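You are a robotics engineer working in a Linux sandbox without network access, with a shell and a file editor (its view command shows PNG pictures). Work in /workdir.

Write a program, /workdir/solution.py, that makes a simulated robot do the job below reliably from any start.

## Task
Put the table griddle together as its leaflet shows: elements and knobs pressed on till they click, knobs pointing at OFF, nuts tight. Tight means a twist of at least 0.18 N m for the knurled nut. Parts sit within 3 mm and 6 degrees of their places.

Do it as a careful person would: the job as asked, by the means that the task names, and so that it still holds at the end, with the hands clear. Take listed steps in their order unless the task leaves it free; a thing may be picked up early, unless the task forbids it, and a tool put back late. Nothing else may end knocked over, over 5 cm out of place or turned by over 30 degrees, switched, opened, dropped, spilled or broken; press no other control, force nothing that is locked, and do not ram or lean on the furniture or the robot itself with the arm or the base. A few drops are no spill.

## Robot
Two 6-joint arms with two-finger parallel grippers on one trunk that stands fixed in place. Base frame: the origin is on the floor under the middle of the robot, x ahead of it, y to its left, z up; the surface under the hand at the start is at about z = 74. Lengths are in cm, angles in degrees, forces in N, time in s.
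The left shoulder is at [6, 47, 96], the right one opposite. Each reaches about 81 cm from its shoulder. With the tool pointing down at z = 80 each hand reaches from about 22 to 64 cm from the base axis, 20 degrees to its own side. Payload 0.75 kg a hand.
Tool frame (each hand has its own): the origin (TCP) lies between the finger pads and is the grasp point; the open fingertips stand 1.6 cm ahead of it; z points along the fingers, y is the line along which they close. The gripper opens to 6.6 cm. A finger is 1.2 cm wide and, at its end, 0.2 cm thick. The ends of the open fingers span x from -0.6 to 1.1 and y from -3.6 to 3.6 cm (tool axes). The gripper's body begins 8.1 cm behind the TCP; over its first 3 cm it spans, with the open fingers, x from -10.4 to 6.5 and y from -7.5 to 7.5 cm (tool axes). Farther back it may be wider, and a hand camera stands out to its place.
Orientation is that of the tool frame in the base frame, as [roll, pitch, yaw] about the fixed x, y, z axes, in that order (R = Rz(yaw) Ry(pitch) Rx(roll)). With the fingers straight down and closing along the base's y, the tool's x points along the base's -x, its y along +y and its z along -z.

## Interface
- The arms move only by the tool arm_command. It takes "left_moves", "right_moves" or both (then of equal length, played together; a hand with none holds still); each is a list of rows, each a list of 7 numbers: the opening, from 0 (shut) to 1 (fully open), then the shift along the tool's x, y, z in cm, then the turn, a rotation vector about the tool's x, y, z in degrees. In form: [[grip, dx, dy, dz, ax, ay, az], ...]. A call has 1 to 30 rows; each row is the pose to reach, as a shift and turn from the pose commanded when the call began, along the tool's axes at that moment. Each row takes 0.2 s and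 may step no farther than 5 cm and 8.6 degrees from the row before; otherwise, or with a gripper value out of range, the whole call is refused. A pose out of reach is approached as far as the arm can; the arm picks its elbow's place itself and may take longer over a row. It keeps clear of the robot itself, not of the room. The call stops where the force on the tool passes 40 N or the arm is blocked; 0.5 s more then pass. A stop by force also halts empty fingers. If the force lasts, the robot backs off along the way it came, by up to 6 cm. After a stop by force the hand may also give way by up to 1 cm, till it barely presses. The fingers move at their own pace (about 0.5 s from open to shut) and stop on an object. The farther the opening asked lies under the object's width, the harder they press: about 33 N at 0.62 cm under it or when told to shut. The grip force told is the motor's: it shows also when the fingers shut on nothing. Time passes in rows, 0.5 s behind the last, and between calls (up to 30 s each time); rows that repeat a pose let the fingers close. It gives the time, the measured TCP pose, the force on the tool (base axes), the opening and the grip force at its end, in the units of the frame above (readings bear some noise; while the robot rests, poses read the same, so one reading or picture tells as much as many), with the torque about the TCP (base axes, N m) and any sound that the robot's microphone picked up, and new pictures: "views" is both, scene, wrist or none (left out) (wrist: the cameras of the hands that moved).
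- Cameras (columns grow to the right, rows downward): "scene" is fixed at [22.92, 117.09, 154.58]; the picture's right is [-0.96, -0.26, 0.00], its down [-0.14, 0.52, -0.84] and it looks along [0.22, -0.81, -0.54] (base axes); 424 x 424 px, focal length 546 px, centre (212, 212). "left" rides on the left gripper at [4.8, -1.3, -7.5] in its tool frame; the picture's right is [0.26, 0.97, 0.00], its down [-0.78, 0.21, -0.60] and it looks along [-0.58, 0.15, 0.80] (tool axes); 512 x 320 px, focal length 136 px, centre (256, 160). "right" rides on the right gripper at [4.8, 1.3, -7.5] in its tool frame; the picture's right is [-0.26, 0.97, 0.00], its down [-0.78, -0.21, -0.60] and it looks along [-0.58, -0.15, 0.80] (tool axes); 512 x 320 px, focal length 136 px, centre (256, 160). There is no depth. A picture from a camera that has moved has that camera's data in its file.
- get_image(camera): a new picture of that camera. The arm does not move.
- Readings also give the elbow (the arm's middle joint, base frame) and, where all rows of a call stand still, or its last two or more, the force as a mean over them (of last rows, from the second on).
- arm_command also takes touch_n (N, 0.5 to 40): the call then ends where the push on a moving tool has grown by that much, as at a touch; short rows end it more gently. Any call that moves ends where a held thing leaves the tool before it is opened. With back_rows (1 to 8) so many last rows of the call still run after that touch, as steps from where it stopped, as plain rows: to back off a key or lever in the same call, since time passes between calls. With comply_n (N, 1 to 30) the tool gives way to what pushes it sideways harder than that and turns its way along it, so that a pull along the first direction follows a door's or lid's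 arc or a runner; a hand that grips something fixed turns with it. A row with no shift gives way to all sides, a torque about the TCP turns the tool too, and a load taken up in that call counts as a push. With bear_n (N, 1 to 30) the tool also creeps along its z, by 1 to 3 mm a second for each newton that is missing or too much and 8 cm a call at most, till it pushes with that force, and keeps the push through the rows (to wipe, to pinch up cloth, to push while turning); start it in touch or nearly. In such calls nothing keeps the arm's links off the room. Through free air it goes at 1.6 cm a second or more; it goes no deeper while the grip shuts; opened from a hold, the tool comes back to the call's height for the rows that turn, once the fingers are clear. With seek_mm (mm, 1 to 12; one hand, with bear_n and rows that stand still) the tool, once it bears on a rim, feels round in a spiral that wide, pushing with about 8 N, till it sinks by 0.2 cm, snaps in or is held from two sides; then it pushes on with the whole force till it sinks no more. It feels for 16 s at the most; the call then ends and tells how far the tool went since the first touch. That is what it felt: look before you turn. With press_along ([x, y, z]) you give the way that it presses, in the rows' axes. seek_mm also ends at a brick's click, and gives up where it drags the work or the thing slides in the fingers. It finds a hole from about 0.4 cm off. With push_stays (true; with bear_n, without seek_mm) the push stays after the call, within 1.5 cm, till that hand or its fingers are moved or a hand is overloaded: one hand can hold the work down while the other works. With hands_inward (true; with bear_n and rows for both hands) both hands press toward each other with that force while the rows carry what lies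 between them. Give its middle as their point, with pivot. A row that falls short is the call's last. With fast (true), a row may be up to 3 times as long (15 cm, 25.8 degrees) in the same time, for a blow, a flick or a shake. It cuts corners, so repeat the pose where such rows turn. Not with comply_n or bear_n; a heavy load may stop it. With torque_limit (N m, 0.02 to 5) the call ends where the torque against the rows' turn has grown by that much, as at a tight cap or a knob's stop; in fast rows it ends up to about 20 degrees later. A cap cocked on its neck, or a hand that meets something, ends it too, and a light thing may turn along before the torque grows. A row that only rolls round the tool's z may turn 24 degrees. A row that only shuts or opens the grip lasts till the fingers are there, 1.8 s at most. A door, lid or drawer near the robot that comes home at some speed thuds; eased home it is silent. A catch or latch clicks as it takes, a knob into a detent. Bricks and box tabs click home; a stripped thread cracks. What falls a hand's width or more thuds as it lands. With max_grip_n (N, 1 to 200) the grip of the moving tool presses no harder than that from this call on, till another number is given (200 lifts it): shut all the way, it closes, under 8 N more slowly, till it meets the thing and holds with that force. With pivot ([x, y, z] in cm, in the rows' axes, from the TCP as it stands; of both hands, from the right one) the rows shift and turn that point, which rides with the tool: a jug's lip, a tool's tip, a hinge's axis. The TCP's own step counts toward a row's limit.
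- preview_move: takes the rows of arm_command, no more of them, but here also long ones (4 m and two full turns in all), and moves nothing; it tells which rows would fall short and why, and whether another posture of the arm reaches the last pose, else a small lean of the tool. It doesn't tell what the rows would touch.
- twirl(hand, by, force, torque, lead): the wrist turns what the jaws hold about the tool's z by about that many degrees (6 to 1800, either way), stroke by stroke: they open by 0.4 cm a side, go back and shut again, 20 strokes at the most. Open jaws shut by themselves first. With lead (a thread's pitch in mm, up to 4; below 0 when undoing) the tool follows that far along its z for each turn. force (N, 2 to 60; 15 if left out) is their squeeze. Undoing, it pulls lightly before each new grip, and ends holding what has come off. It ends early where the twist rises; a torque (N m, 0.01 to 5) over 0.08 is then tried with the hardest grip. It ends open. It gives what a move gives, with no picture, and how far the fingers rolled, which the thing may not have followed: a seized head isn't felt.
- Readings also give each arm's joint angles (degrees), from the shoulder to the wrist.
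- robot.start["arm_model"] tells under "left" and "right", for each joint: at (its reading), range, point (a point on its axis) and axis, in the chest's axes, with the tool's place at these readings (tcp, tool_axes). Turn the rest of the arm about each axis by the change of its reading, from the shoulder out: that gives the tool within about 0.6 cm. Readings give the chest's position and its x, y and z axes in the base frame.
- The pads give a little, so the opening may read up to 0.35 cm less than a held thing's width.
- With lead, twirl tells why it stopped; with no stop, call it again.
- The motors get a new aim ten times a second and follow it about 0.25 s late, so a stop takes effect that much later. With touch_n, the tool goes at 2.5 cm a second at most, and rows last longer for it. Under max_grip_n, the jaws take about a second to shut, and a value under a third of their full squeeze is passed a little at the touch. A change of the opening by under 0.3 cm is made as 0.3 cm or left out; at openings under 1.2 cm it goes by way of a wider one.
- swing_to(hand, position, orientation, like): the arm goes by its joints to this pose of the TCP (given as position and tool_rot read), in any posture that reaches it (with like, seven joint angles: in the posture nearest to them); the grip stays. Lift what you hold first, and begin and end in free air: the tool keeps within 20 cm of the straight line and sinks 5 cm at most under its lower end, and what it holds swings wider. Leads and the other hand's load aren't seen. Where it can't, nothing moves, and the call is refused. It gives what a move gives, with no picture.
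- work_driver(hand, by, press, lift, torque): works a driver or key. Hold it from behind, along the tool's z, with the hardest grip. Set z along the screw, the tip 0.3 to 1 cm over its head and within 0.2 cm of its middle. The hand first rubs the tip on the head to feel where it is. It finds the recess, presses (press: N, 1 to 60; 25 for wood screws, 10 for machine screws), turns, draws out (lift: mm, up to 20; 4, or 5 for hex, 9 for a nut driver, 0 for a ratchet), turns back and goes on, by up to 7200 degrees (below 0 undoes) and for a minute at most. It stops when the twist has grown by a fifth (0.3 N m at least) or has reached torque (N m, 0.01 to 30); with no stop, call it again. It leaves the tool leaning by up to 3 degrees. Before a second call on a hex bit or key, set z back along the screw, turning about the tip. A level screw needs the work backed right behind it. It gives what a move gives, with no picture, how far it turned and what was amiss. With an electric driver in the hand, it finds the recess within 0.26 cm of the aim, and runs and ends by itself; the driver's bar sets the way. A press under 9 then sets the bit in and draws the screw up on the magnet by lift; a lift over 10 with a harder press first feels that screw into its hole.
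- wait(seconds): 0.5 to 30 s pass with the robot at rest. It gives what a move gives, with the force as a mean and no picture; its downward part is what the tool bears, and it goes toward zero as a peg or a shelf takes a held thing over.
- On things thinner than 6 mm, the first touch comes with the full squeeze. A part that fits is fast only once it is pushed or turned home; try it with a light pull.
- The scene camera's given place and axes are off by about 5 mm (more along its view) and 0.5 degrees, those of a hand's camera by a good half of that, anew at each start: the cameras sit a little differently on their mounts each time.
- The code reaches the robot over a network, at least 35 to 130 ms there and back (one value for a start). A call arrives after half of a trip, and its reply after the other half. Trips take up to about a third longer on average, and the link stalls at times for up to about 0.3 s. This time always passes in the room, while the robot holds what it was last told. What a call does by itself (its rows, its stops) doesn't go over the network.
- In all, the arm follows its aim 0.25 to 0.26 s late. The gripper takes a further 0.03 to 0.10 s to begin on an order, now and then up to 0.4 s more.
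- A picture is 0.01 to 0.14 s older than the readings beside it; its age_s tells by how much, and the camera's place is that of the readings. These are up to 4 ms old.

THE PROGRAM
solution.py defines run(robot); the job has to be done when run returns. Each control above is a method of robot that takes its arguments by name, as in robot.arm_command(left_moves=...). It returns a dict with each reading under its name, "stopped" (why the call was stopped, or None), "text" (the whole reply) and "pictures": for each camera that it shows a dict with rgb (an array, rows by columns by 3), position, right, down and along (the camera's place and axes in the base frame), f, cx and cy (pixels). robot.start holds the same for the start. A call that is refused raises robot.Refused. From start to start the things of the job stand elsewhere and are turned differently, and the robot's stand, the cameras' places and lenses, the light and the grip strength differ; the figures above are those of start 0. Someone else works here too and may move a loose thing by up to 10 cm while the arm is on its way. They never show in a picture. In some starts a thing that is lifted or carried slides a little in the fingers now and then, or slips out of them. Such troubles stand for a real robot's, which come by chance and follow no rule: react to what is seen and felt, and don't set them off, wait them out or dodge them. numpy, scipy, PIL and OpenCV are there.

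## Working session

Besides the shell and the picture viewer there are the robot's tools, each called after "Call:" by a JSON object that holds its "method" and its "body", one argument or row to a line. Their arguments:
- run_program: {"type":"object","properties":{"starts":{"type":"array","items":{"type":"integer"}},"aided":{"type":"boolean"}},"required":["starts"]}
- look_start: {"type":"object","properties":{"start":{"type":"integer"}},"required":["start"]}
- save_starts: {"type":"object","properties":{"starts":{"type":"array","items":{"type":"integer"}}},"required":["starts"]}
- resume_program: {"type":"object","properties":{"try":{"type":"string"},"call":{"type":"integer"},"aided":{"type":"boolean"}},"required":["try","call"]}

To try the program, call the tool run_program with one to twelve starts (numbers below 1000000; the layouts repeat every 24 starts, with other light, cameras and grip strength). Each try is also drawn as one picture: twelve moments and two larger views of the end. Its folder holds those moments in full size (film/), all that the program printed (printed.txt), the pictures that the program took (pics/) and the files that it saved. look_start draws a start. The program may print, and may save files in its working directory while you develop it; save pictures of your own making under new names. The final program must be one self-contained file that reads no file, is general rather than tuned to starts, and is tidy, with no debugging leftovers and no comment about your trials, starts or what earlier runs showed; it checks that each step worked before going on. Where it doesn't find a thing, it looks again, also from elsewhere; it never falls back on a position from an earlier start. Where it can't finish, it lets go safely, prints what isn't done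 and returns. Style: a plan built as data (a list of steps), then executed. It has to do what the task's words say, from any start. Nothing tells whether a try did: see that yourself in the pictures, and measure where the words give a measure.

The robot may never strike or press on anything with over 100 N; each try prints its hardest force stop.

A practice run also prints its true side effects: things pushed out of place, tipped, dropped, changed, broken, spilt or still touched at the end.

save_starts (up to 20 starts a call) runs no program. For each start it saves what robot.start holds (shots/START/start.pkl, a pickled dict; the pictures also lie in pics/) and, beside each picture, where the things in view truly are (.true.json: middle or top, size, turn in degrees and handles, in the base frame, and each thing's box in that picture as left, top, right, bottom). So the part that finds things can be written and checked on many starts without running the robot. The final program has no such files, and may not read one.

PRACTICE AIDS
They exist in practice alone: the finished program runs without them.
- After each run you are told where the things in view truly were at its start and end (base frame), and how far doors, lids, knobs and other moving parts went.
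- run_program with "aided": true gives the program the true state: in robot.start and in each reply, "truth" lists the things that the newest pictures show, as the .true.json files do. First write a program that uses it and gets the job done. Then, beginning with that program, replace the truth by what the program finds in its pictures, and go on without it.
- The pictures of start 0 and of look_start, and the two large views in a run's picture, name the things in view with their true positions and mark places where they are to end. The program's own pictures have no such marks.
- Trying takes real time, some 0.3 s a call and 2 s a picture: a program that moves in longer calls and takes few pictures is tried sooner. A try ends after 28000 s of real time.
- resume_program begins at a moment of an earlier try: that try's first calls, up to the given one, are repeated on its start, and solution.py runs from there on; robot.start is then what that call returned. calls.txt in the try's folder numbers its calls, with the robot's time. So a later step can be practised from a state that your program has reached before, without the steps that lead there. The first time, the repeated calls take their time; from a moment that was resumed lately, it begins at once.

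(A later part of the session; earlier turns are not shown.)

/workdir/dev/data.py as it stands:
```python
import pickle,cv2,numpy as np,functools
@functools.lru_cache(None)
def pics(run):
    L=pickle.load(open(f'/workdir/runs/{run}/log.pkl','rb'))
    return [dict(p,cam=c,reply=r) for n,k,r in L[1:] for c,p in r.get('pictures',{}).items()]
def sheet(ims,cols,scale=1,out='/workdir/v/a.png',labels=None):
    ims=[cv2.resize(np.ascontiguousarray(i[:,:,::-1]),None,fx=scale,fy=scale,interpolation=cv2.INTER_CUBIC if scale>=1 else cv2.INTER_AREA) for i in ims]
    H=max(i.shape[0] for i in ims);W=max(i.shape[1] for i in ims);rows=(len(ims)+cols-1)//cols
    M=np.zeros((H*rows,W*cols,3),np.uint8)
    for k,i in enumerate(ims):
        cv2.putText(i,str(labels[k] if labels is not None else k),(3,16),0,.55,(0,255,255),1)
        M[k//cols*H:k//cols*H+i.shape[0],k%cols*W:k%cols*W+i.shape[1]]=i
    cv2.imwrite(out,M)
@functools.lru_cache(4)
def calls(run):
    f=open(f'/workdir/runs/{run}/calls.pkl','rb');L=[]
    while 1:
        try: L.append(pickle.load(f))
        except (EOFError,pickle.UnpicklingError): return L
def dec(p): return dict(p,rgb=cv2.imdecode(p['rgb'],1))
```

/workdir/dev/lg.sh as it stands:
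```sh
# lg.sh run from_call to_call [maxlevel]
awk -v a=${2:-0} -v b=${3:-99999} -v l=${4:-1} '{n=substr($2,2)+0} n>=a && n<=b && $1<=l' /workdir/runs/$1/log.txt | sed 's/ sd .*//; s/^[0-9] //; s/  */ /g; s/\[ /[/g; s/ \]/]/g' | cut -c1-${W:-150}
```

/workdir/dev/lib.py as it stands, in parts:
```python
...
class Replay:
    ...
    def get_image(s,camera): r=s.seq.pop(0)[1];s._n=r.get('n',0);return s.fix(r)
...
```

```bash
cd /workdir; ls runs; ls runs/018*; ls runs/020*; cat dev/x_nut.py; cat dev/show.py dev/plantest.py dev/pt.sh dev/lib.py; du -sh runs; df -h /workdir | tail -1
```

```text
003_start0
004_start0
004_start3
004_start4
004_start5
005_start11
005_start16
005_start18
005_start20
006_start0
007_start1
007_start10
007_start11
007_start2
007_start24
007_start3
007_start4
007_start5
007_start6
007_start7
007_start8
007_start9
008_start24
009_start24
010_start14
010_start24
010_start5
011_start24
012_start24
012_start5
013_start12
013_start13
013_start14
013_start15
014_start13
014_start9
015_start13
016_start13
017_start13
018_start13
019_start4
020_start4
calls.pkl
calls.txt
film
film.png
log.txt
pics
printed.txt
solution.py
state_13.pkl
state_14.pkl
state_15.pkl
state_16.pkl
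state_17.pkl
state_18.pkl
state_19.pkl
state_20.pkl
state_21.pkl
state_22.pkl
calls.pkl
calls.txt
film
film.png
log.txt
pics
printed.txt
solution.py
state_3.pkl
def _screw(self,arm):
    def tr():
        r=self.robot.get_image(camera=arm.hand)
        note(0,'TRUTH',[{k:v for k,v in t.items() if k not in ('name',) and 'box' not in k and 'size' not in k} for t in r.get('truth',[]) if 'nut' in t['name']][:1])
    tr()
    for stroke in range(6):
        arm.grip(3.8);arm.ramp(np.eye(6)[5]*(-80-arm.aim[5]),10);arm.grip(0);o=[]
        for k in range(8):
            arm.ramp(np.eye(6)[5]*20,3);o.append((arm.aim-arm.joints)[5])
        note(0,'STROKE',np.array(o),arm.pose[:3,3],arm.width,arm.force);tr()
    for kw in (dict(by=200,torque=0.25),dict(by=200,torque=0.25,lead=1,force=60),dict(by=-200,lead=-1,force=60),dict(by=400,torque=0.25,lead=1,force=60)):
        r=self.robot.twirl(hand=arm.hand,**kw);arm.read(r);note(0,kw,arm.pose[:3,3],arm.width);tr()
    arm.lose_aim()
Fitter.screw=_screw
PLAN[1:]=[("",Fitter.fit,SEATS[8]),("",Fitter.fit,SEATS[10])]
"""show.py run n1 n2 ... : pictures with the fits made in them; env C=x0,y0,x1,y1 S=scale N=cols RAW=1"""
from lib import *
import sys
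L=calls(sys.argv[1]);ims=[];lab=[]
crop=eval(os.environ.get('C','166,50,346,210'));sc=int(os.environ.get('S',3))
P={r['n']:r for n,k,r in L if n=='get_image'}
for n in map(int,sys.argv[2:]):
    n=min(P,key=lambda m:abs(m-n));pic=Picture(dec(list(P[n]['pictures'].values())[0]))
    fits={k['name']:k['pose'] for nm,k,r in L if nm=='data:fit' and k['n']==n}
    ims.append(draw(pic,[] if os.environ.get('RAW') else [(KINDS[a].shape,b) for a,b in fits.items()],sc,crop));lab.append(n)
sheet(ims,int(os.environ.get('N',3)),labels=lab)
from lib import *
import lib,sys
lib.LEVEL=int(os.environ.get("L",-1));view=None
class Sim(Fitter):
    def pick(s,thing,arm,grip):
        arm.load=thing;arm.held=inverse(grip.square().pose);s.out.append(f"{thing.name.split()[0][:5]}:{arm.hand[0]}{180-tilt_of(grip.pose):.0f}"+(f"s{grip.skew}" if grip.skew else ""))
    def set_down(s,arm,pose): arm.load.pose=pose;arm.load=None;s.out[-1]+="->(%.0f,%.0f%s)"%(pose[0,3],pose[1,3],'^' if pose[2,3]>76 else '')
    def move_base(s,end,take_hold,*a):
        s.lay_hands=lambda g:1/0
        try: take_hold()
        except ZeroDivisionError: pass
        s.world.put(s.world.base,end);s.out.append("BASE(%.0f,%.0f,%.0f)"%(end[0,3],end[1,3],yaw_of(end)))
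    def fit(s,name,seat):
        def finish(arm,twin): t=arm.load;t.seat=seat@twin;t.pose=s.world.base.pose@t.seat;arm.load=None
        s.bring([t for t in s.world.named(name) if t.seat is None],s.goal(name,seat),finish)
    def persist(s,action,things,tries=8):
        for _ in range(tries):
            if action(*things()): return
        raise Trouble('loops')
for st in sys.argv[1:]:
    w=restore(f'w/{st}.pkl');w=w[0] if isinstance(w,tuple) else w;w.__class__=Sim;w.out=[];t0=time.process_time();b=w.world.base.pose
    for name,act,args in PLAN[1:]:
        try: getattr(w,act.__name__)(*args)
        except Trouble as e: w.out.append(f'!!{e}!!')
    print(st,"(%.0f,%.0f,%.0f)"%(b[0,3],b[1,3],yaw_of(b)),'cpu %.0f'%(time.process_time()-t0),'picks',len(w.out)-2,' '.join(w.out),flush=True)
(timeout 280 python plantest.py 24 1 3 4 5 6 7 > o1 2>&1 & timeout 280 python plantest.py 8 9 11 12 13 14 15 > o2 2>&1; wait; cat o1 o2 | sed -E 's/ [a-z]+:[lr](0|6|12|18|24)(->\([^)]*\))?( |$)/ /g; s/ [a-z]+:[lr](0|6|12|18|24)(->\([^)]*\))?( |$)/ /g;s/ [a-z]+:[lr](0|6|12|18|24)(->\([^)]*\))?( |$)/ /g;s/ [a-z]+:[lr](0|6|12|18|24)(->\([^)]*\))?( |$)/ /g' | cut -c1-420)
import os,glob
os.environ['OMP_NUM_THREADS']=os.environ['OPENBLAS_NUM_THREADS']='1'
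for _f in sorted(glob.glob('/workdir/dev/src/[a-y]_*.py')): exec(compile(open(_f).read(),_f,'exec'))
exec(open("/workdir/dev/rec.py").read())
from data import *
import time
np.set_printoptions(precision=2,suppress=True,linewidth=170)
def draw(pic,items,scale=3,crop=None,gamma=.8):
    im=cv2.resize((255*np.minimum(pic.rgb/255,1)**gamma).astype(np.uint8),None,fx=scale,fy=scale,interpolation=cv2.INTER_CUBIC)
    for it in items:
        o=Outline(pic,*it)
        for p,t in zip(o.pixels,o.tones):
            x,y=(p*scale-.5).astype(int); im[y:y+2,x:x+2]=(0,255,0) if t==0 else (255,0,0) if t<0 else (0,128,255)
    if crop is not None: x0,y0,x1,y1=[int(max(0,c)*scale) for c in crop]; im=im[y0:y1,x0:x1]
    return im
class Replay:
    """moves return the readings that went with the next recorded picture"""
    def __init__(s,run):
        L=calls(run);fix=lambda r:dict(r,pictures={c:dec(p) for c,p in r.get('pictures',{}).items()})
        s.start=fix(L[0][2]);s.seq=[];last=s.start;s._n=0;s.fix=fix
        for n,k,r in L[1:]:
            if n=='get_image': s.seq.append((last,r))
            elif 'clock' in r: last=r
    def get_image(s,camera): r=s.seq.pop(0)[1];s._n=r.get('n',0);return s.fix(r)
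    def arm_command(s,**k): return s.seq[0][0]
    swing_to=arm_command
def topmap(world,extra=(),sc=5):
    im=np.full((75*sc,120*sc,3),40,np.uint8);P=lambda p:np.c_[(60-p[:,1])*sc,(90-p[:,0])*sc].astype(np.int32)
    cv2.polylines(im,[P(carry(world.corner,[(60,0,0),(0,0,0),(0,-120,0)]))],0,(255,255,255))
    for s in SHOULDERS.values():
        for r in (58,68): cv2.circle(im,tuple(P(s[None])[0].tolist()),r*sc,(70,70,120))
    for t,c in [(t,(200,200,0)) for t in world.things]+[(t,(0,160,255)) for t in extra]:
        for h in t.kind.shape.hulls(): cv2.polylines(im,[cv2.convexHull(P(carry(t.pose,h)))],1,c)
    return im
view=None
def getw(st):
    w=restore(f'/workdir/dev/w/{st}.pkl');return w[0] if isinstance(w,tuple) else w
993M	runs
/dev/vda        252G  2.5G   79G   3% /
```

```bash
cd /workdir/dev; W=220 sh lg.sh 020_start4 0 99999 1 | tail -40; grep -h "== step" ../runs/01[4678]*/log.txt
```

```text
[90 0s] choose 0.03 [(0.4, 'left'), (inf, None)]
[90 0s] pick knurled nut left [61.79 47.1 73.94] lean 0.0 skew 0 [-1.21 56.37 57.1 4.51 67.68 -2.64]
[96 148s] gripped 2.42 of 2.54 [-0.05 -0.06 -0.12 -0.01 -0.1 0.05]
[103 160s] peck 0 offset [0. 0.] at [0.02 0.03 0.59 0. 0.13 -0.04] sunk 0.51
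[104 160s] TRUTH [{'centre': [53.8, 26.7, 81.0], 'yaw': -15.0, 'tilt': 0, 'foot_top_z': [80.4, 81.7]}]
[115 178s] STROKE [0.38 0.54 0.53 0.39 0.16 0.09 0.73 0.54] [54.13 26.62 81.69] 2.42 [0.6 0.8 -0.5]
[116 178s] TRUTH [{'centre': [53.7, 26.8, 81.0], 'yaw': -176.0, 'tilt': 0, 'foot_top_z': [80.3, 81.7]}]
[127 195s] STROKE [0.57 0.44 0.31 0.69 0.36 0.17 0.53 0.36] [54.08 26.58 81.5] 2.42 [0.3 1.2 0.3]
[128 195s] TRUTH [{'centre': [53.6, 26.8, 81.0], 'yaw': 27.0, 'tilt': 0, 'foot_top_z': [80.3, 81.6]}]
[139 213s] STROKE [0.78 0.65 0.43 0.88 0.65 0.56 0.78 1.63] [54.18 26.91 81.47] 2.38 [1.7 1.5 0.2]
[140 213s] TRUTH [{'centre': [53.6, 26.8, 80.9], 'yaw': -128.0, 'tilt': 0, 'foot_top_z': [80.3, 81.6]}]
[151 231s] STROKE [0.66 0.75 0.81 0.85 0.58 1.05 1.74 1.52] [54.23 27.09 81.47] 2.31 [0.5 2.5 0.4]
[152 231s] TRUTH [{'centre': [53.6, 26.8, 80.9], 'yaw': 83.0, 'tilt': 0, 'foot_top_z': [80.2, 81.5]}]
[163 248s] STROKE [0.68 0.96 0.71 0.67 0.4 0.46 1.39 1.33] [54.23 27.19 81.46] 2.2 [-1.3 2.8 -0.2]
[164 248s] TRUTH [{'centre': [53.6, 26.8, 80.8], 'yaw': -69.0, 'tilt': 0, 'foot_top_z': [80.2, 81.5]}]
[175 266s] STROKE [0.62 0.83 0.84 0.57 0.45 0.93 1.5 1.52] [54.24 27.1 81.46] 2.27 [-0.1 2.9 0.]
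[176 266s] TRUTH [{'centre': [53.6, 26.8, 80.8], 'yaw': 141.0, 'tilt': 0, 'foot_top_z': [80.1, 81.4]}]
[177 327s] SAID twirl ['fingers rolled: 200.0', 'strokes: 6']
[177 327s] {'by': 200, 'torque': 0.25} [53.52 26.75 81.87] 6.61
[178 327s] TRUTH [{'centre': [53.3, 26.9, 80.7], 'yaw': -97.0, 'tilt': 0, 'foot_top_z': [80.1, 81.4]}]
[179 363s] SAID twirl ['fingers rolled: 200.0', 'strokes: 4']
[179 363s] {'by': 200, 'torque': 0.25, 'lead': 1, 'force': 60} [53.61 26.62 81.76] 6.61
[180 363s] TRUTH [{'centre': [53.2, 27.0, 80.7], 'yaw': 64.0, 'tilt': 0, 'foot_top_z': [80.0, 81.3]}]
[181 374s] SAID twirl ['fingers rolled: -200.0', 'strokes: 2']
[181 374s] {'by': -200, 'lead': -1, 'force': 60} [53.62 26.61 81.86] 3.88
[182 374s] TRUTH [{'centre': [53.2, 27.0, 80.7], 'yaw': -97.0, 'tilt': 0, 'foot_top_z': [80.1, 81.4]}]
[183 395s] SAID twirl ['fingers rolled: 400.0', 'strokes: 3']
[183 395s] {'by': 400, 'torque': 0.25, 'lead': 1, 'force': 60} [53.58 26.62 81.88] 3.88
[184 395s] TRUTH [{'centre': [53.1, 27.0, 80.6], 'yaw': -135.0, 'tilt': 0, 'foot_top_z': [80.0, 81.3]}]
[189 401s] CHECK knurled nut [-0.06 -0.04 0.14 -1.62 2.04 -0.]
[189 401s] == step 3 cpu 2.2
0 [74 99s] == step 1 cpu 25.04
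0 [183 317s] == step 2 cpu 38.4
0 [74 100s] == step 1 cpu 23.36
0 [227 386s] == step 2 cpu 39.52
0 [202 348s] == step 3 cpu 2.24
0 [225 391s] == step 4 cpu 4.01
0 [248 429s] == step 5 cpu 5.93
0 [271 465s] == step 6 cpu 7.19
0 [271 465s] == step 7 cpu 11.21
0 [291 505s] == step 8 cpu 12.67
0 [313 544s] == step 9 cpu 13.92
0 [345 612s] == step 10 cpu 2.65
0 [368 654s] == step 11 cpu 4.36
0 [388 687s] == step 12 cpu 5.94
0 [435 762s] == step 13 cpu 4.96
0 [476 998s] == step 14 cpu 7.85
0 [518 1219s] == step 15 cpu 10.72
0 [539 1255s] == step 16 cpu 12.12
0 [568 1316s] == step 17 cpu 13.81
0 [587 1349s] == step 18 cpu 15.14
0 [609 1391s] == step 19 cpu 16.38
0 [630 1426s] == step 20 cpu 17.58
0 [653 1464s] == step 21 cpu 18.67
0 [674 1499s] == step 22 cpu 20.19
```

View /workdir/runs/018_start13/film.png

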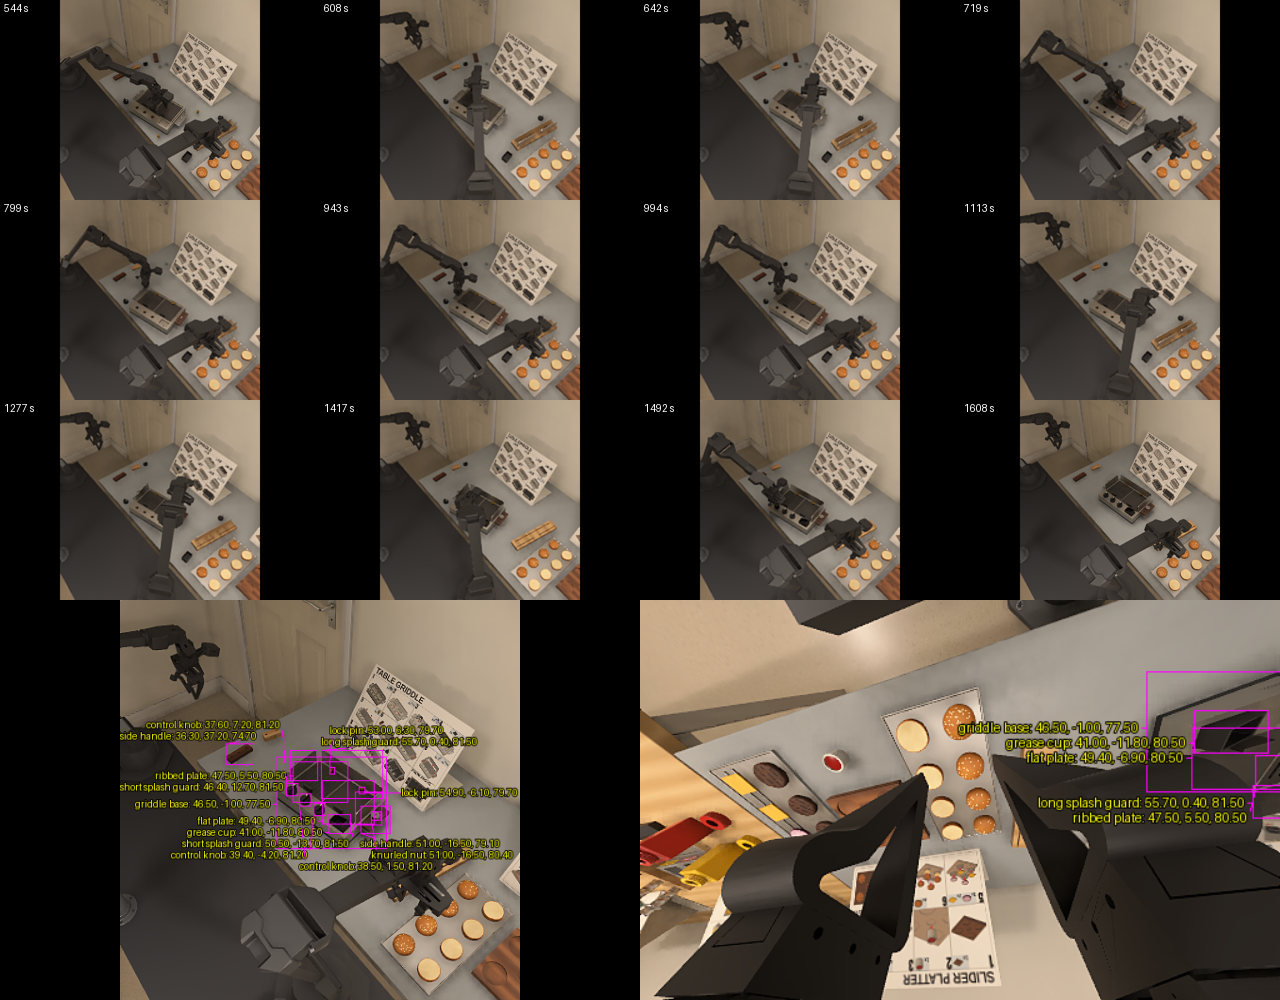

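```bash
cd /workdir/dev; cat ../runs/018_start13/printed.txt | tail -40; W=220 sh lg.sh 018_start13 670 99999 2 | head -60
```

```text
Trying again: the side handle is not seen where it should be
Trying again: the arm stopped (stopped in row 3 (right hand): the force on the tool passed its limit at 40 N (the readings are from after the stop); the commanded pose is now the measured one)
Trying again: the arm stopped (stopped in row 4 (right hand): the force on the tool passed its limit at 40 N (the readings are from after the stop); the commanded pose is now the measured one)
Trying again: the arm stopped (stopped in row 3 (right hand): the force on the tool passed its limit at 40 N (the readings are from after the stop); the commanded pose is now the measured one)
Stopped, because the base did not slide to its place. Not done: put back what was moved
[674 1499s] measure base q 0.85 share 0.1 surprise 0.14 [-0.01 0.02 0.01 0.03 -0.08 -0.03]
[674 1499s] measure knob q 0.78 share 0.99 surprise 0.61 [-0. 0.08 0.02 -0.5 0.36 0.51]
[674 1499s] CHECK knob [-0. 0.08 0.02 -0.5 0.36 0.51]
[674 1499s] == step 22 cpu 20.19
[674 1499s] hold left 0.05 [-14.4 -10.15 4.35] 0.0
[674 1499s] hold right 0.03 [14.4 -10.15 4.35] 0.0
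[677 1507s] measure base q 0.89 share 0.02 surprise 0.21 [-0.05 0.03 -0.05 -0.07 0.06 -0.1]
[680 1514s] measure base q 0.73 share 0.03 surprise 0.74 [0.04 -0.04 -0.02 0.16 0.24 -0.27]
[684 1524s] slide 9 [1.43 0.61 -0.05 5.58 2.19 -11.9 -1. 3. 3.13] [0.68 0.12 0.02 5.26 2.88 -16.3 -18.3 3.1 3.17]
[685 1526s] slide 8 [0.49 0.15 -0.26 8.15 3.3 -18.6 7.7 3.7 3.08] [-0.27 -0.49 -0.41 6.49 3.1 -12.8 -10.1 3.1 3.08]
[686 1527s] slide 7 [-0.87 -0.54 -0.26 9.03 3.56 -12.9 3.3 -1.4 3.1] [-0.54 -0.84 -0.66 6. 2.23 -7.8 -6.2 -1.4 3.02]
[687 1528s] slide 6 [1.11 0.36 -0.25 7.47 2.58 -23. 13. 5.2 3.1] [0.74 -0.14 -0.54 5.03 0.72 -25.5 -19.4 15.5 3.15]
[688 1530s] SAID arm_command stopped in row 3 (right hand): the force on the tool passed its limit at 40 N (the readings are from after the stop); the commanded pose is now the measured one ['stops so far: 1, the hardest
[688 1530s] TROUBLE the arm stopped (stopped in row 3 (right hand): the force on the tool passed its limit at 40 N (the readings are from after the stop); the commanded pose is now the measured one)
[689 1531s] SAID arm_command ['stops so far: 1, the hardest at 40 N']
[690 1532s] SAID arm_command ['stops so far: 1, the hardest at 40 N']
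[691 1534s] SAID arm_command ['stops so far: 1, the hardest at 40 N']
[692 1534s] measure base q 0.79 share 0.04 surprise 0.66 [-0.08 0.45 -0.06 -0.11 -0.13 1.29]
[693 1538s] SAID arm_command ['stops so far: 1, the hardest at 40 N']
[694 1541s] SAID arm_command ['stops so far: 1, the hardest at 40 N']
[694 1541s] base moved [44.71 -2.47 74.03] -81.01 [2.79 -9.54 0.03 -0.1 -0.14 9.88]
[694 1541s] hold left 0.03 [-14.4 -10.15 4.35] 0.0
[694 1541s] hold right 0.02 [14.4 -10.15 4.35] 0.0
[695 1545s] SAID arm_command ['stops so far: 1, the hardest at 40 N']
[696 1545s] measure base q 0.86 share 0.02 surprise 0.26 [0.02 -0.07 -0. -0.09 0.01 -0.12]
[697 1547s] SAID arm_command ['stops so far: 1, the hardest at 40 N']
[698 1552s] SAID arm_command ['stops so far: 1, the hardest at 40 N']
[699 1552s] measure base q 0.69 share 0.02 surprise 0.46 [-0.04 -0.02 -0.04 0.11 0.12 0.36]
[700 1554s] SAID arm_command ['stops so far: 1, the hardest at 40 N']
[701 1559s] SAID arm_command ['stops so far: 1, the hardest at 40 N']
[702 1561s] SAID arm_command ['stops so far: 1, the hardest at 40 N']
[703 1562s] SAID arm_command stopped in row 4 (right hand): the force on the tool passed its limit at 40 N (the readings are from after the stop); the commanded pose is now the measured one ['stops so far: 2, the hardest
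[703 1562s] TROUBLE the arm stopped (stopped in row 4 (right hand): the force on the tool passed its limit at 40 N (the readings are from after the stop); the commanded pose is now the measured one)
[704 1564s] SAID arm_command ['stops so far: 2, the hardest at 40 N']
[705 1565s] SAID arm_command ['stops so far: 2, the hardest at 40 N']
[706 1567s] SAID arm_command ['stops so far: 2, the hardest at 40 N']
[707 1567s] measure base q 0.75 share 0.04 surprise 1.18 [-0.26 0.8 0.01 -0.24 0.21 -0.36]
[708 1571s] SAID arm_command ['stops so far: 2, the hardest at 40 N']
[709 1574s] SAID arm_command ['stops so far: 2, the hardest at 40 N']
[709 1574s] base moved [45.37 -2.08 74.] -81.13 [2.39 -8.88 0. -0.35 0.19 9.76]
[709 1574s] hold left 0.03 [-14.4 -10.15 4.35] 0.0
[709 1574s] hold right 0.02 [14.4 -10.15 4.35] 0.0
[710 1578s] SAID arm_command ['stops so far: 2, the hardest at 40 N']
[711 1578s] measure base q 0.88 share 0.04 surprise 0.81 [0.01 0.01 0.04 0.11 -0.29 -0.02]
[712 1580s] SAID arm_command ['stops so far: 2, the hardest at 40 N']
[713 1585s] SAID arm_command ['stops so far: 2, the hardest at 40 N']
[714 1585s] measure base q 0.74 share 0.09 surprise 0.49 [0.09 -0.09 0.07 0.02 0.11 -0.16]
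[715 1587s] SAID arm_command ['stops so far: 2, the hardest at 40 N']
[716 1592s] SAID arm_command ['stops so far: 2, the hardest at 40 N']
[717 1594s] SAID arm_command ['stops so far: 2, the hardest at 40 N']
[718 1596s] SAID arm_command ['stops so far: 2, the hardest at 40 N']
[718 1596s] slide 5 [0.64 0.5 -0.22 5.61 2.14 -14.5 7.5 2. 3.04] [0.57 0.42 -0.03 5.2 3. -23.9 -24.9 9.5 3.15]
[719 1597s] SAID arm_command stopped in row 3 (right hand): the force on the tool passed its limit at 40 N (the readings are from after the stop); the commanded pose is now the measured one ['stops so far: 3, the hardest
[719 1597s] TROUBLE the arm stopped (stopped in row 3 (right hand): the force on the tool passed its limit at 40 N (the readings are from after the stop); the commanded pose is now the measured one)
[720 1598s] SAID arm_command ['stops so far: 3, the hardest at 40 N']
[721 1599s] SAID arm_command ['stops so far: 3, the hardest at 40 N']
[722 1602s] SAID arm_command ['stops so far: 3, the hardest at 40 N']
[723 1602s] measure base q 0.79 share 0.05 surprise 1.75 [-0.9 0.57 -0.2 -0.19 0.5 2.56]
[724 1605s] SAID arm_command ['stops so far: 3, the hardest at 40 N']
[725 1608s] SAID arm_command ['stops so far: 3, the hardest at 40 N']
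```

```bash
cd /workdir/dev; grep -n "^18[0-5]\b\|^ *18[0-5]" ../runs/020_start4/calls.txt | cut -c1-160; grep -h "slide" ../runs/014_start13/log.txt | sed 's/  */ /g' | cut -c1-170 | head -12
cat > /workdir/solution.py <<'E'
def run(robot):
    for k in range(4):
        r=robot.twirl(hand='left',by=720,torque=0.28,lead=1,force=60)
        print([l for l in r['text'].split('\n') if not l.startswith(('right','chest','left joint','left_joint','left_elbow'))],r['stopped'],[k for k in r if not k.startswith(('left','right'))])
        r=robot.get_image(camera='left')
        print([{k:v for k,v in t.items() if 'box' not in k and 'size' not in k} for t in r.get('truth',[]) if 'nut' in t['name'] or 'base' in t['name']])
E
```

```text
180:180 362.8 s get_image
181:181 374.5 s twirl
182:182 374.6 s get_image
183:183 394.7 s twirl
184:184 394.9 s get_image
185:185 396.1 s arm_command
2 [169 294s] slide 9 [-0.29 -0.22 -0.01 -5.79 -1.58 16.8 -4.6 -1.8 1.49] [-0.04 -0.22 -0.02 -5.65 -2.02 12.4 7.6 4.2 1.49]
2 [170 296s] slide 8 [-0.37 -0.25 -0.03 -6.3 -1.97 17.5 -2.3 3. 1.49] [-0.01 -0.25 -0. -5.72 -2.41 13.8 8. -0.5 1.49]
2 [171 297s] slide 7 [-0.29 -0.1 0.01 -6.97 -2.42 14.5 1.5 5.8 1.49] [ 0.12 -0.11 0.03 -5.73 -2.87 13. 7.8 2.7 1.49]
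2 [172 299s] slide 6 [-0.12 0.02 -0.03 -7.49 -2.6 15.9 -2.9 -2.3 1.49] [ 0.16 0.04 0.01 -5.53 -3.07 11.2 8.8 3.4 1.49]
2 [173 300s] slide 5 [-0.26 0.09 -0.02 -7.71 -2.57 15.2 -1.3 -4.6 1.49] [-0. 0.12 0.03 -5.24 -2.99 11.2 7.6 1.9 1.49]
2 [174 302s] slide 4 [-0.29 0.16 -0.03 -8.18 -2.41 15.7 -1.7 -3.9 1.49] [-0.07 0.18 0.02 -5.24 -2.78 9.9 6.4 5.3 1.49]
2 [175 303s] slide 3 [-0.02 0.16 -0.05 -8.71 -2.12 16.4 -1. 3.5 1.49] [ 0.02 0.12 0.03 -5.37 -2.46 11. 6.2 3.3 1.49]
2 [176 304s] slide 2 [-0.1 0.1 -0.04 -8.75 -1.83 15. -3. -5.7 1.49] [-0.01 0.05 0.05 -5.34 -2.23 10.9 5.6 0.9 1.49]
2 [177 306s] slide 1 [-0.06 0.07 -0.03 -8.93 -1.65 13.9 -2.9 -6.2 1.49] [-0.09 -0. 0.06 -5.35 -2.15 10.8 7. 0.8 1.49]
```

Call:
{"method": "resume_program", "body": {
  "try": "020_start4",
  "call": 184,
  "aided": true
}}

```text
start 4: the program ran to its end; ended at 492 s after 8 calls; force stops 0; side effects: none; picture: runs/021_start4/film.png
truly, at the start (base frame, cm): griddle base middle [51.2, 10.8, 77.5], turned -92.0 degrees; long splash guard middle [42.8, -27.4, 77.7], turned 2.0 degrees; grease cup middle [28.5, -7.8, 75.4], turned 161.0 degrees; ceramic rest middle [66.3, -23.8, 74.6], turned 3.0 degrees; ribbed plate middle [33.8, 37.5, 75.3], turned -85.0 degrees; lock pin middle [36.6, -9.3, 75.5], turned -134.0 degrees; side handle middle [31.4, 49.1, 74.7], turned -89.0 degrees; short splash guard middle [35.3, -30.9, 77.7], turned 2.0 degrees; ceramic rest middle [61.1, -17.6, 74.6], turned -120.0 degrees; flat plate middle [51.1, 37.0, 75.3], turned -95.0 degrees; lock pin middle [31.1, 12.1, 75.5], turned -84.0 degrees; side handle middle [43.2, 49.7, 74.7], turned -90.0 degrees; short splash guard middle [50.6, -30.3, 77.7], turned 2.0 degrees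; heating element middle [32.8, -18.5, 74.7], turned -99.0 degrees; knurled nut middle [61.4, 47.4, 74.6], turned 16.0 degrees; heating element middle [50.6, -17.4, 74.7], turned -80.0 degrees
truly, at the end (base frame, cm): griddle base middle [50.9, 11.0, 77.5], turned -91.0 degrees; long splash guard middle [42.8, -27.4, 77.7], turned 2.0 degrees; grease cup middle [28.5, -7.8, 75.4], turned 161.0 degrees; ceramic rest middle [66.3, -23.8, 74.6], turned 3.0 degrees; ribbed plate middle [33.8, 37.5, 75.3], turned -85.0 degrees; lock pin middle [36.6, -9.3, 75.5], turned -134.0 degrees; side handle middle [31.4, 49.1, 74.7], turned -89.0 degrees; short splash guard middle [35.3, -30.9, 77.7], turned 2.0 degrees; flat plate middle [51.1, 37.0, 75.3], turned -95.0 degrees; lock pin middle [31.1, 12.1, 75.5], turned -84.0 degrees; side handle middle [53.1, 26.9, 79.1], turned -91.0 degrees; short splash guard middle [50.6, -30.3, 77.7], turned 2.0 degrees; heating element middle [32.8, -18.5, 74.7], turned -99.0 degrees; knurled nut middle [53.1, 27.0, 80.4], turned -54.0 degrees; heating element middle [50.6, -17.4, 74.7], turned -80.0 degrees; knurled nut middle [68.0, 27.7, 74.6], turned 121.0 degrees
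left_tool_rot: [-176.1, -4.7, 63.4]', 'left_contact_force: [0.8, 0.7, 0.6]', 'left_mean force: [0.1, 0.04, -0.2]', 'left_moment: [0.0, 0.04, 0.01]', 'left_grip_width: 3.71', 'left_gripper_force: 0.1', 'fingers rolled: 11.0', 'strokes: 2', 'stopped: the twist at the wrist rose to the torque asked for'] the twist at the wrist rose to the torque asked for ['stopped', 'text', 'clock', 'chest position', 'chest axes', 'fingers rolled', 'strokes', 'truth', 'pictures']
[{'name': 'griddle base', 'centre': [50.9, 11.0, 77.5], 'yaw': -90.0, 'tilt': 0, 'foot_top_z': [74.0, 81.0]}, {'name': 'knurled nut', 'centre': [53.1, 27.0, 80.4], 'yaw': -43.0, 'tilt': 0, 'foot_top_z': [79.8, 81.1]}, {'name': 'knurled nut', 'centre': [68.0, 27.7, 74.6], 'yaw': 121.0, 'tilt': 0, 'foot_top_z': [74.0, 75.3]}]
['clock: 480.4', 'left_position: [53.7, 27.75, 81.63]', 'left_tool_rot: [-175.9, -4.5, 60.5]', 'left_contact_force: [1.0, -0.3, 0.6]', 'left_mean force: [0.58, 0.14, 0.34]', 'left_moment: [-0.02, 0.07, 0.01]', 'left_grip_width: 3.67', 'left_gripper_force: 0.0', 'fingers rolled: 0.0', 'strokes: 2', 'stopped: the twist at the wrist rose to the torque asked for'] the twist at the wrist rose to the torque asked for ['stopped', 'text', 'clock', 'chest position', 'chest axes', 'fingers rolled', 'strokes', 'truth', 'pictures']
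[{'name': 'griddle base', 'centre': [50.9, 11.0, 77.5], 'yaw': -90.0, 'tilt': 0, 'foot_top_z': [74.0, 81.0]}, {'name': 'knurled nut', 'centre': [53.1, 27.0, 80.4], 'yaw': -49.0, 'tilt': 0, 'foot_top_z': [79.8, 81.1]}, {'name': 'knurled nut', 'centre': [68.0, 27.7, 74.6], 'yaw': 121.0, 'tilt': 0, 'foot_top_z': [74.0, 75.3]}]
['clock: 492.1', 'left_position: [53.85, 27.98, 81.66]', 'left_tool_rot: [-176.0, -4.6, 61.5]', 'left_contact_force: [-0.9, -0.1, 0.5]', 'left_mean force: [-1.05, 0.71, -0.03]', 'left_moment: [0.0, -0.12, -0.03]', 'left_grip_width: 3.46', 'left_gripper_force: 0.0', 'fingers rolled: 0.0', 'strokes: 2', 'stopped: the twist at the wrist rose to the torque asked for'] the twist at the wrist rose to the torque asked for ['stopped', 'text', 'clock', 'chest position', 'chest axes', 'fingers rolled', 'strokes', 'truth', 'pictures']
[{'name': 'griddle base', 'centre': [50.9, 11.0, 77.5], 'yaw': -91.0, 'tilt': 0, 'foot_top_z': [74.0, 81.0]}, {'name': 'knurled nut', 'centre': [53.1, 27.0, 80.4], 'yaw': -54.0, 'tilt': 0, 'foot_top_z': [79.8, 81.1]}, {'name': 'knurled nut', 'centre': [68.0, 27.7, 74.6], 'yaw': 121.0, 'tilt': 0, 'foot_top_z': [74.0, 75.3]}]
```

```bash
cd /workdir; cut -c1-700 runs/021_start4/printed.txt | head -4; ls runs/021_start4; tail -9 runs/021_start4/calls.txt
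```

```text
['clock: 455.2', 'left_position: [53.42, 27.57, 81.65]', 'left_tool_rot: [-177.1, -5.7, 81.0]', 'left_contact_force: [-1.1, 0.7, 0.5]', 'left_mean force: [-2.02, 1.29, 0.2]', 'left_moment: [-0.07, 0.0, 0.01]', 'left_grip_width: 3.95', 'left_gripper_force: 0.1', 'fingers rolled: 622.0', 'strokes: 6', 'stopped: the twist at the wrist rose to the torque asked for'] the twist at the wrist rose to the torque asked for ['stopped', 'text', 'clock', 'chest position', 'chest axes', 'fingers rolled', 'strokes', 'truth', 'pictures']
[{'name': 'griddle base', 'centre': [50.9, 11.0, 77.5], 'yaw': -91.0, 'tilt': 0, 'foot_top_z': [74.0, 81.0]}, {'name': 'knurled nut', 'centre': [53.1, 27.0, 80.4], 'yaw': -36.0, 'tilt': 0, 'foot_top_z': [79.8, 81.1]}, {'name': 'knurled nut', 'centre': [68.0, 27.7, 74.6], 'yaw': 121.0, 'tilt': 0, 'foot_top_z': [74.0, 75.3]}]
['clock: 468.1', 'left_position: [53.63, 27.64, 81.63]', 'left_tool_rot: [-176.1, -4.7, 63.4]', 'left_contact_force: [0.8, 0.7, 0.6]', 'left_mean force: [0.1, 0.04, -0.2]', 'left_moment: [0.0, 0.04, 0.01]', 'left_grip_width: 3.71', 'left_gripper_force: 0.1', 'fingers rolled: 11.0', 'strokes: 2', 'stopped: the twist at the wrist rose to the torque asked for'] the twist at the wrist rose to the torque asked for ['stopped', 'text', 'clock', 'chest position', 'chest axes', 'fingers rolled', 'strokes', 'truth', 'pictures']
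[{'name': 'griddle base', 'centre': [50.9, 11.0, 77.5], 'yaw': -90.0, 'tilt': 0, 'foot_top_z': [74.0, 81.0]}, {'name': 'knurled nut', 'centre': [53.1, 27.0, 80.4], 'yaw': -43.0, 'tilt': 0, 'foot_top_z': [79.8, 81.1]}, {'name': 'knurled nut', 'centre': [68.0, 27.7, 74.6], 'yaw': 121.0, 'tilt': 0, 'foot_top_z': [74.0, 75.3]}]
calls.txt
film
film.png
pics
printed.txt
solution.py
184 394.9 s get_image
185 455.2 s twirl
186 455.4 s get_image
187 468.1 s twirl
188 468.3 s get_image
189 480.4 s twirl
190 480.6 s get_image
191 492.1 s twirl
192 492.2 s get_image
```

```bash
cd /workdir/dev; for r in 016_start13 017_start13 018_start13 019_start4; do W=130 sh lg.sh $r 0 9999 1 | grep -E "pick|peck|sink|press|CHECK" | sed -E 's/ offset \[[^]]*\]//; s/ lean/ l/; s/ skew.*//'; done | cut -d' ' -f3- | head -120
```

```text
pick ceramic rest right [54.48 -27.41 74.03] l 6.0
peck 0 at [-0.02 0.03 0.15 0.1 -0.04 0.06] sunk 0.45
sink [-0.01 0.05 0.12 0.1 -0.04 0.06] [-3.9 -4. 5.7]
CHECK ceramic rest [0.05 0.02 0.09 0.87 -1.26 0.08]
pick ceramic rest right [62. -26.27 73.99] l 18.0
peck 0 at [-0.04 0.06 0.46 0.05 0.03 0.06] sunk 0.14
peck 1 at [-0.04 0.06 0.44 0.13 0.14 -0.3] sunk 0.16
peck 2 at [0.11 -0.01 0.48 0.37 -0.06 0.11] sunk 0.12
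peck 3 at [0.04 0.21 0.49 0.26 -0.01 0.13] sunk 0.11
peck 4 at [-0.11 -0.1 0.12 -0.14 -0. 0.18] sunk 0.48
sink [-0.05 -0.04 0.11 0.11 -0.14 -0.08] [-0.8 -2.8 10.1]
CHECK ceramic rest [0.01 -0.04 0.01 -1.91 0.34 -0.34]
pick heating element right [50.76 -26.53 73.99] l 18.0
peck 0 at [0.03 -0.03 0.15 -0.07 -0.05 0.07] sunk 0.5
press 6 [41.52 2.97 78.68] [-3.3 -3.8 8.2]
press 12 [41.53 2.95 78.66] [5.6 9.1 14.2]
press 18 [41.53 2.95 78.66] [7.4 10.9 22.4]
press 24 [41.53 2.94 78.66] [-0.8 -0.4 23.6]
press 28 [41.56 2.96 78.56] [6.4 9.7 27.8]
CHECK heating element [0.02 0.05 -0.03 -0.05 -0.44 -0.44]
pick heating element right [34.82 -29.41 73.97] l 0.0
peck 0 at [0.06 -0.06 0.07 -0.23 0.08 -0.13] sunk 0.58
press 6 [44.71 -9.21 78.77] [-3.9 -3.2 8.8]
press 12 [44.71 -9.21 78.72] [-2.1 -2.2 16.2]
press 18 [44.74 -9.2 78.64] [-2. -2. 23.2]
press 24 [44.76 -9.22 78.46] [0.1 -1.1 31.4]
press 28 [44.76 -9.2 78.36] [0.9 1.2 32.3]
CHECK heating element [0.02 0.02 -0.09 -0.78 -0.4 -0.11]
pick ribbed plate left [34.75 26.18 74.01] l 0.0
peck 0 at [-0.19 0. 0.5 -0.08 0.23 -0.] sunk 0.1
peck 1 at [-0.06 0.02 -0.09 -0.04 0.12 0.04] sunk 0.69
sink [-0.06 0.02 -0.09 -0.04 0.12 0.04] [0. -0.8 3.6]
CHECK ribbed plate [-0.1 -0.28 0.18 1.54 -0.09 0.03]
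pick flat plate left [50.55 26.25 74.06] l 24.0
peck 0 at [-0.11 -0.04 0.61 -0.31 0.22 0.55] sunk -0.01
peck 1 at [-0.07 -0.03 0.57 -0.49 0.45 0.45] sunk 0.03
peck 2 at [-0.14 -0.06 0.59 -0.15 0.37 0.48] sunk 0.01
peck 3 at [0.08 0.09 0.01 -0.19 0.02 0.09] sunk 0.59
sink [0.1 0.05 0.01 -0.29 -0.01 0.09] [-5.4 9.8 6.8]
CHECK flat plate [-0.08 -0.17 0.15 0.46 -0.13 0.08]
pick lock pin right [56.73 -20.73 73.88] l 18.0
peck 0 at [0.16 -0.04 2.27 0.64 -0.59 0.05] sunk -0.42
peck 1 at [0.23 -0.2 2.15 0.36 -0.59 -0.18] sunk -0.3
peck 2 at [0.36 0.08 2.14 0.92 -1.03 -0.24] sunk -0.29
peck 3 at [0.64 1.38 3.79 3.98 -2.8 0.34] sunk -1.94
peck 4 at [0.16 0.95 3.94 4.19 -3.02 0.55] sunk -2.09
peck 5 at [0.27 0.42 3.59 3.69 -2.79 0.55] sunk -1.74
peck 6 at [0.09 0.4 3.41 3.75 -2.59 -0.06] sunk -1.56
peck 7 at [-0.04 0.1 3.55 3.88 -2.57 0.33] sunk -1.7
sink [0.29 0.23 0.87 3.38 -2.45 0.63] [-6.9 -10. 8.5]
sink [0.28 0.26 0.77 3.16 -2.49 1.18] [-4.6 -7.2 12.4]
sink [0.3 0.28 0.71 2.95 -2.41 1.43] [-1. -3.5 13.3]
CHECK lock pin [0.12 -0.06 -0.26 0.06 2.89 0.07]
pick lock pin right [27.33 -19.09 73.94] l 6.0
peck 0 at [0.03 -0.06 1.12 -0.11 0.08 -0.] sunk 0.73
sink [0.06 -0.02 0.52 -0.38 0.36 -0.31] [-5.5 -5.8 10.8]
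sink [0.14 0.04 0.49 -0.26 0.23 0.2] [-2.3 -1.5 14.4]
sink [0.1 0. 0.45 -0.39 0.22 0.1] [-6.6 -5.7 8.7]
CHECK lock pin [0.17 0.05 -0.4 -2.16 1.92 -0.34]
pick side handle left [37.3 37.71 73.97] l 0.0
peck 0 at [-0.14 0.08 1.7 0.29 0.04 0.01] sunk 0.8
sink [-0.12 0.07 0.51 0.65 0.31 0.08] [-0.4 1.5 1.9]
CHECK side handle [0.11 -0.05 0.76 0.21 0.86 -0.06]
pick side handle left [69.3 37.31 74.03] l 36.0
pick side handle left [69.3 37.31 74.03] l 36.0
pick side handle left [69.3 37.26 74.07] l 36.0
pick side handle right [39.53 -5.39 80.17] l 18.0
peck 0 at [-0.03 -0.11 1.81 -0.26 0.59 0.28] sunk 0.69
sink [0.06 -0.06 0.51 -0.43 0.76 -0.22] [-0.6 -0.9 2.]
CHECK side handle [0.05 -0.01 0.01 1.53 0.83 -1.15]
pick knurled nut left [65.59 27.38 73.92] l 18.0
pick knurled nut left [45.91 18.28 73.99] l 0.0
peck 0 at [0.02 -0.14 0.62 -0.1 -0.05 -0.09] sunk 0.48
CHECK knurled nut [0.02 0.01 -0.07 0.16 0.28 0.08]
pick knurled nut left [71. 26.41 73.92] l 36.0
pick knurled nut right [39.4 -8.24 79.89] l 0.0
peck 0 at [-0.02 0.01 0.42 -0.3 0.44 -0.17] sunk 0.68
CHECK knurled nut [0.02 -0.12 0.09 1.3 0.1 0.]
pick short guard right [45. -38.16 74.82] l 18.0
peck 0 at [0.03 -0.09 0.56 -0.16 0.04 0.03] sunk 0.34
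sink [-0.02 0.04 0.14 -0.51 -0.15 0.2] [-3.2 -5.7 8.6]
CHECK short guard [-0.48 0.13 0.22 2.22 0.15 0.49]
pick short guard right [60.22 -40.48 74.84] l 0.0
peck 0 at [0.21 -0.01 1.11 -0.07 -0.41 0.18] sunk -0.21
peck 1 at [0.04 0.18 1.07 0.09 -0.17 -0.14] sunk -0.17
peck 2 at [0.17 -0.12 1.1 -0. -0.28 0.18] sunk -0.2
peck 3 at [0.06 0.03 1.1 0.01 -0.29 0.08] sunk -0.2
peck 4 at [-0.06 -0.1 1.1 0.04 -0.38 0.09] sunk -0.2
peck 5 at [0.1 0.01 1.1 0.13 -0.36 0.08] sunk -0.2
peck 6 at [-0.04 0.04 1.1 0.06 -0.17 -0.02] sunk -0.2
peck 7 at [-0.2 0.05 1.1 0.16 -0.14 0.08] sunk -0.2
sink [-0.04 0.13 -0.31 0.06 -0.05 0.16] [0.7 0.3 13.]
CHECK short guard [0.27 0.04 -0.19 -2.83 -0.46 -0.62]
pick long guard right [53.09 -36.16 74.89] l 18.0
peck 0 at [0.29 -0.06 1.2 0.14 -0.32 -0.3] sunk -0.3
peck 1 at [-0.08 -0.32 -0.09 -0.57 0.46 -0.42] sunk 0.99
sink [-0.08 -0.32 -0.09 -0.57 0.46 -0.42] [-6. -5.3 -0.5]
CHECK long guard [-0. 0.44 0.79 -2.81 6.65 -0.54]
pick grease cup right [31.45 -37.97 73.84] l 6.0
peck 0 at [0.04 -0.13 1.02 -0.01 0.04 -0.04] sunk 0.38
sink [-0.05 0.28 0.26 -0.22 -0.21 0.21] [-3.1 -1.1 13.]
sink [-0.01 0.35 0.23 -0.06 -0.06 0.4] [-5. -3.8 17.]
sink [-0. 0.29 0.26 -0.03 0.07 1.29] [-3.6 -1.3 16.2]
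CHECK grease cup [-0.2 -0.02 0.22 -0.14 5.47 0.36]
pick knob right [65.17 -31.96 73.95] l 18.0
peck 0 at [0.08 -0.01 0.28 -0.1 -0.09 0.17] sunk 0.62
press 6 [31.26 -8.48 82.57] [2.5 4.1 7.3]
press 12 [31.27 -8.5 82.53] [3.9 5.4 15.3]
press 18 [31.27 -8.47 82.45] [4.1 8.7 19.2]
CHECK knob [-0.01 0.15 -0.06 0.02 -0.94 -1.9]
pick knob left [59.05 36.46 74.02] l 0.0
peck 0 at [-0.06 -0.01 0.11 -0.08 0.24 -0.18] sunk 0.79
press 6 [29.57 -2.96 82.18] [2. -7.5 12.6]
press 12 [29.56 -2.95 82.18] [2.5 -8.4 16.]
press 18 [29.55 -2.94 82.18] [-0.5 -2.8 18.6]
press 24 [29.56 -2.96 82.1] [1.6 -4.7 27.2]
CHECK knob [-0.02 -0.03 -0.01 -0.38 0.28 -0.62]
pick knob left [27.61 14.72 74.08] l 12.0
peck 0 at [0.07 0.05 0.29 0.09 0.11 -0.03] sunk 0.61
press 6 [28.3 2.67 82.3] [1.8 -3.6 8.1]
```

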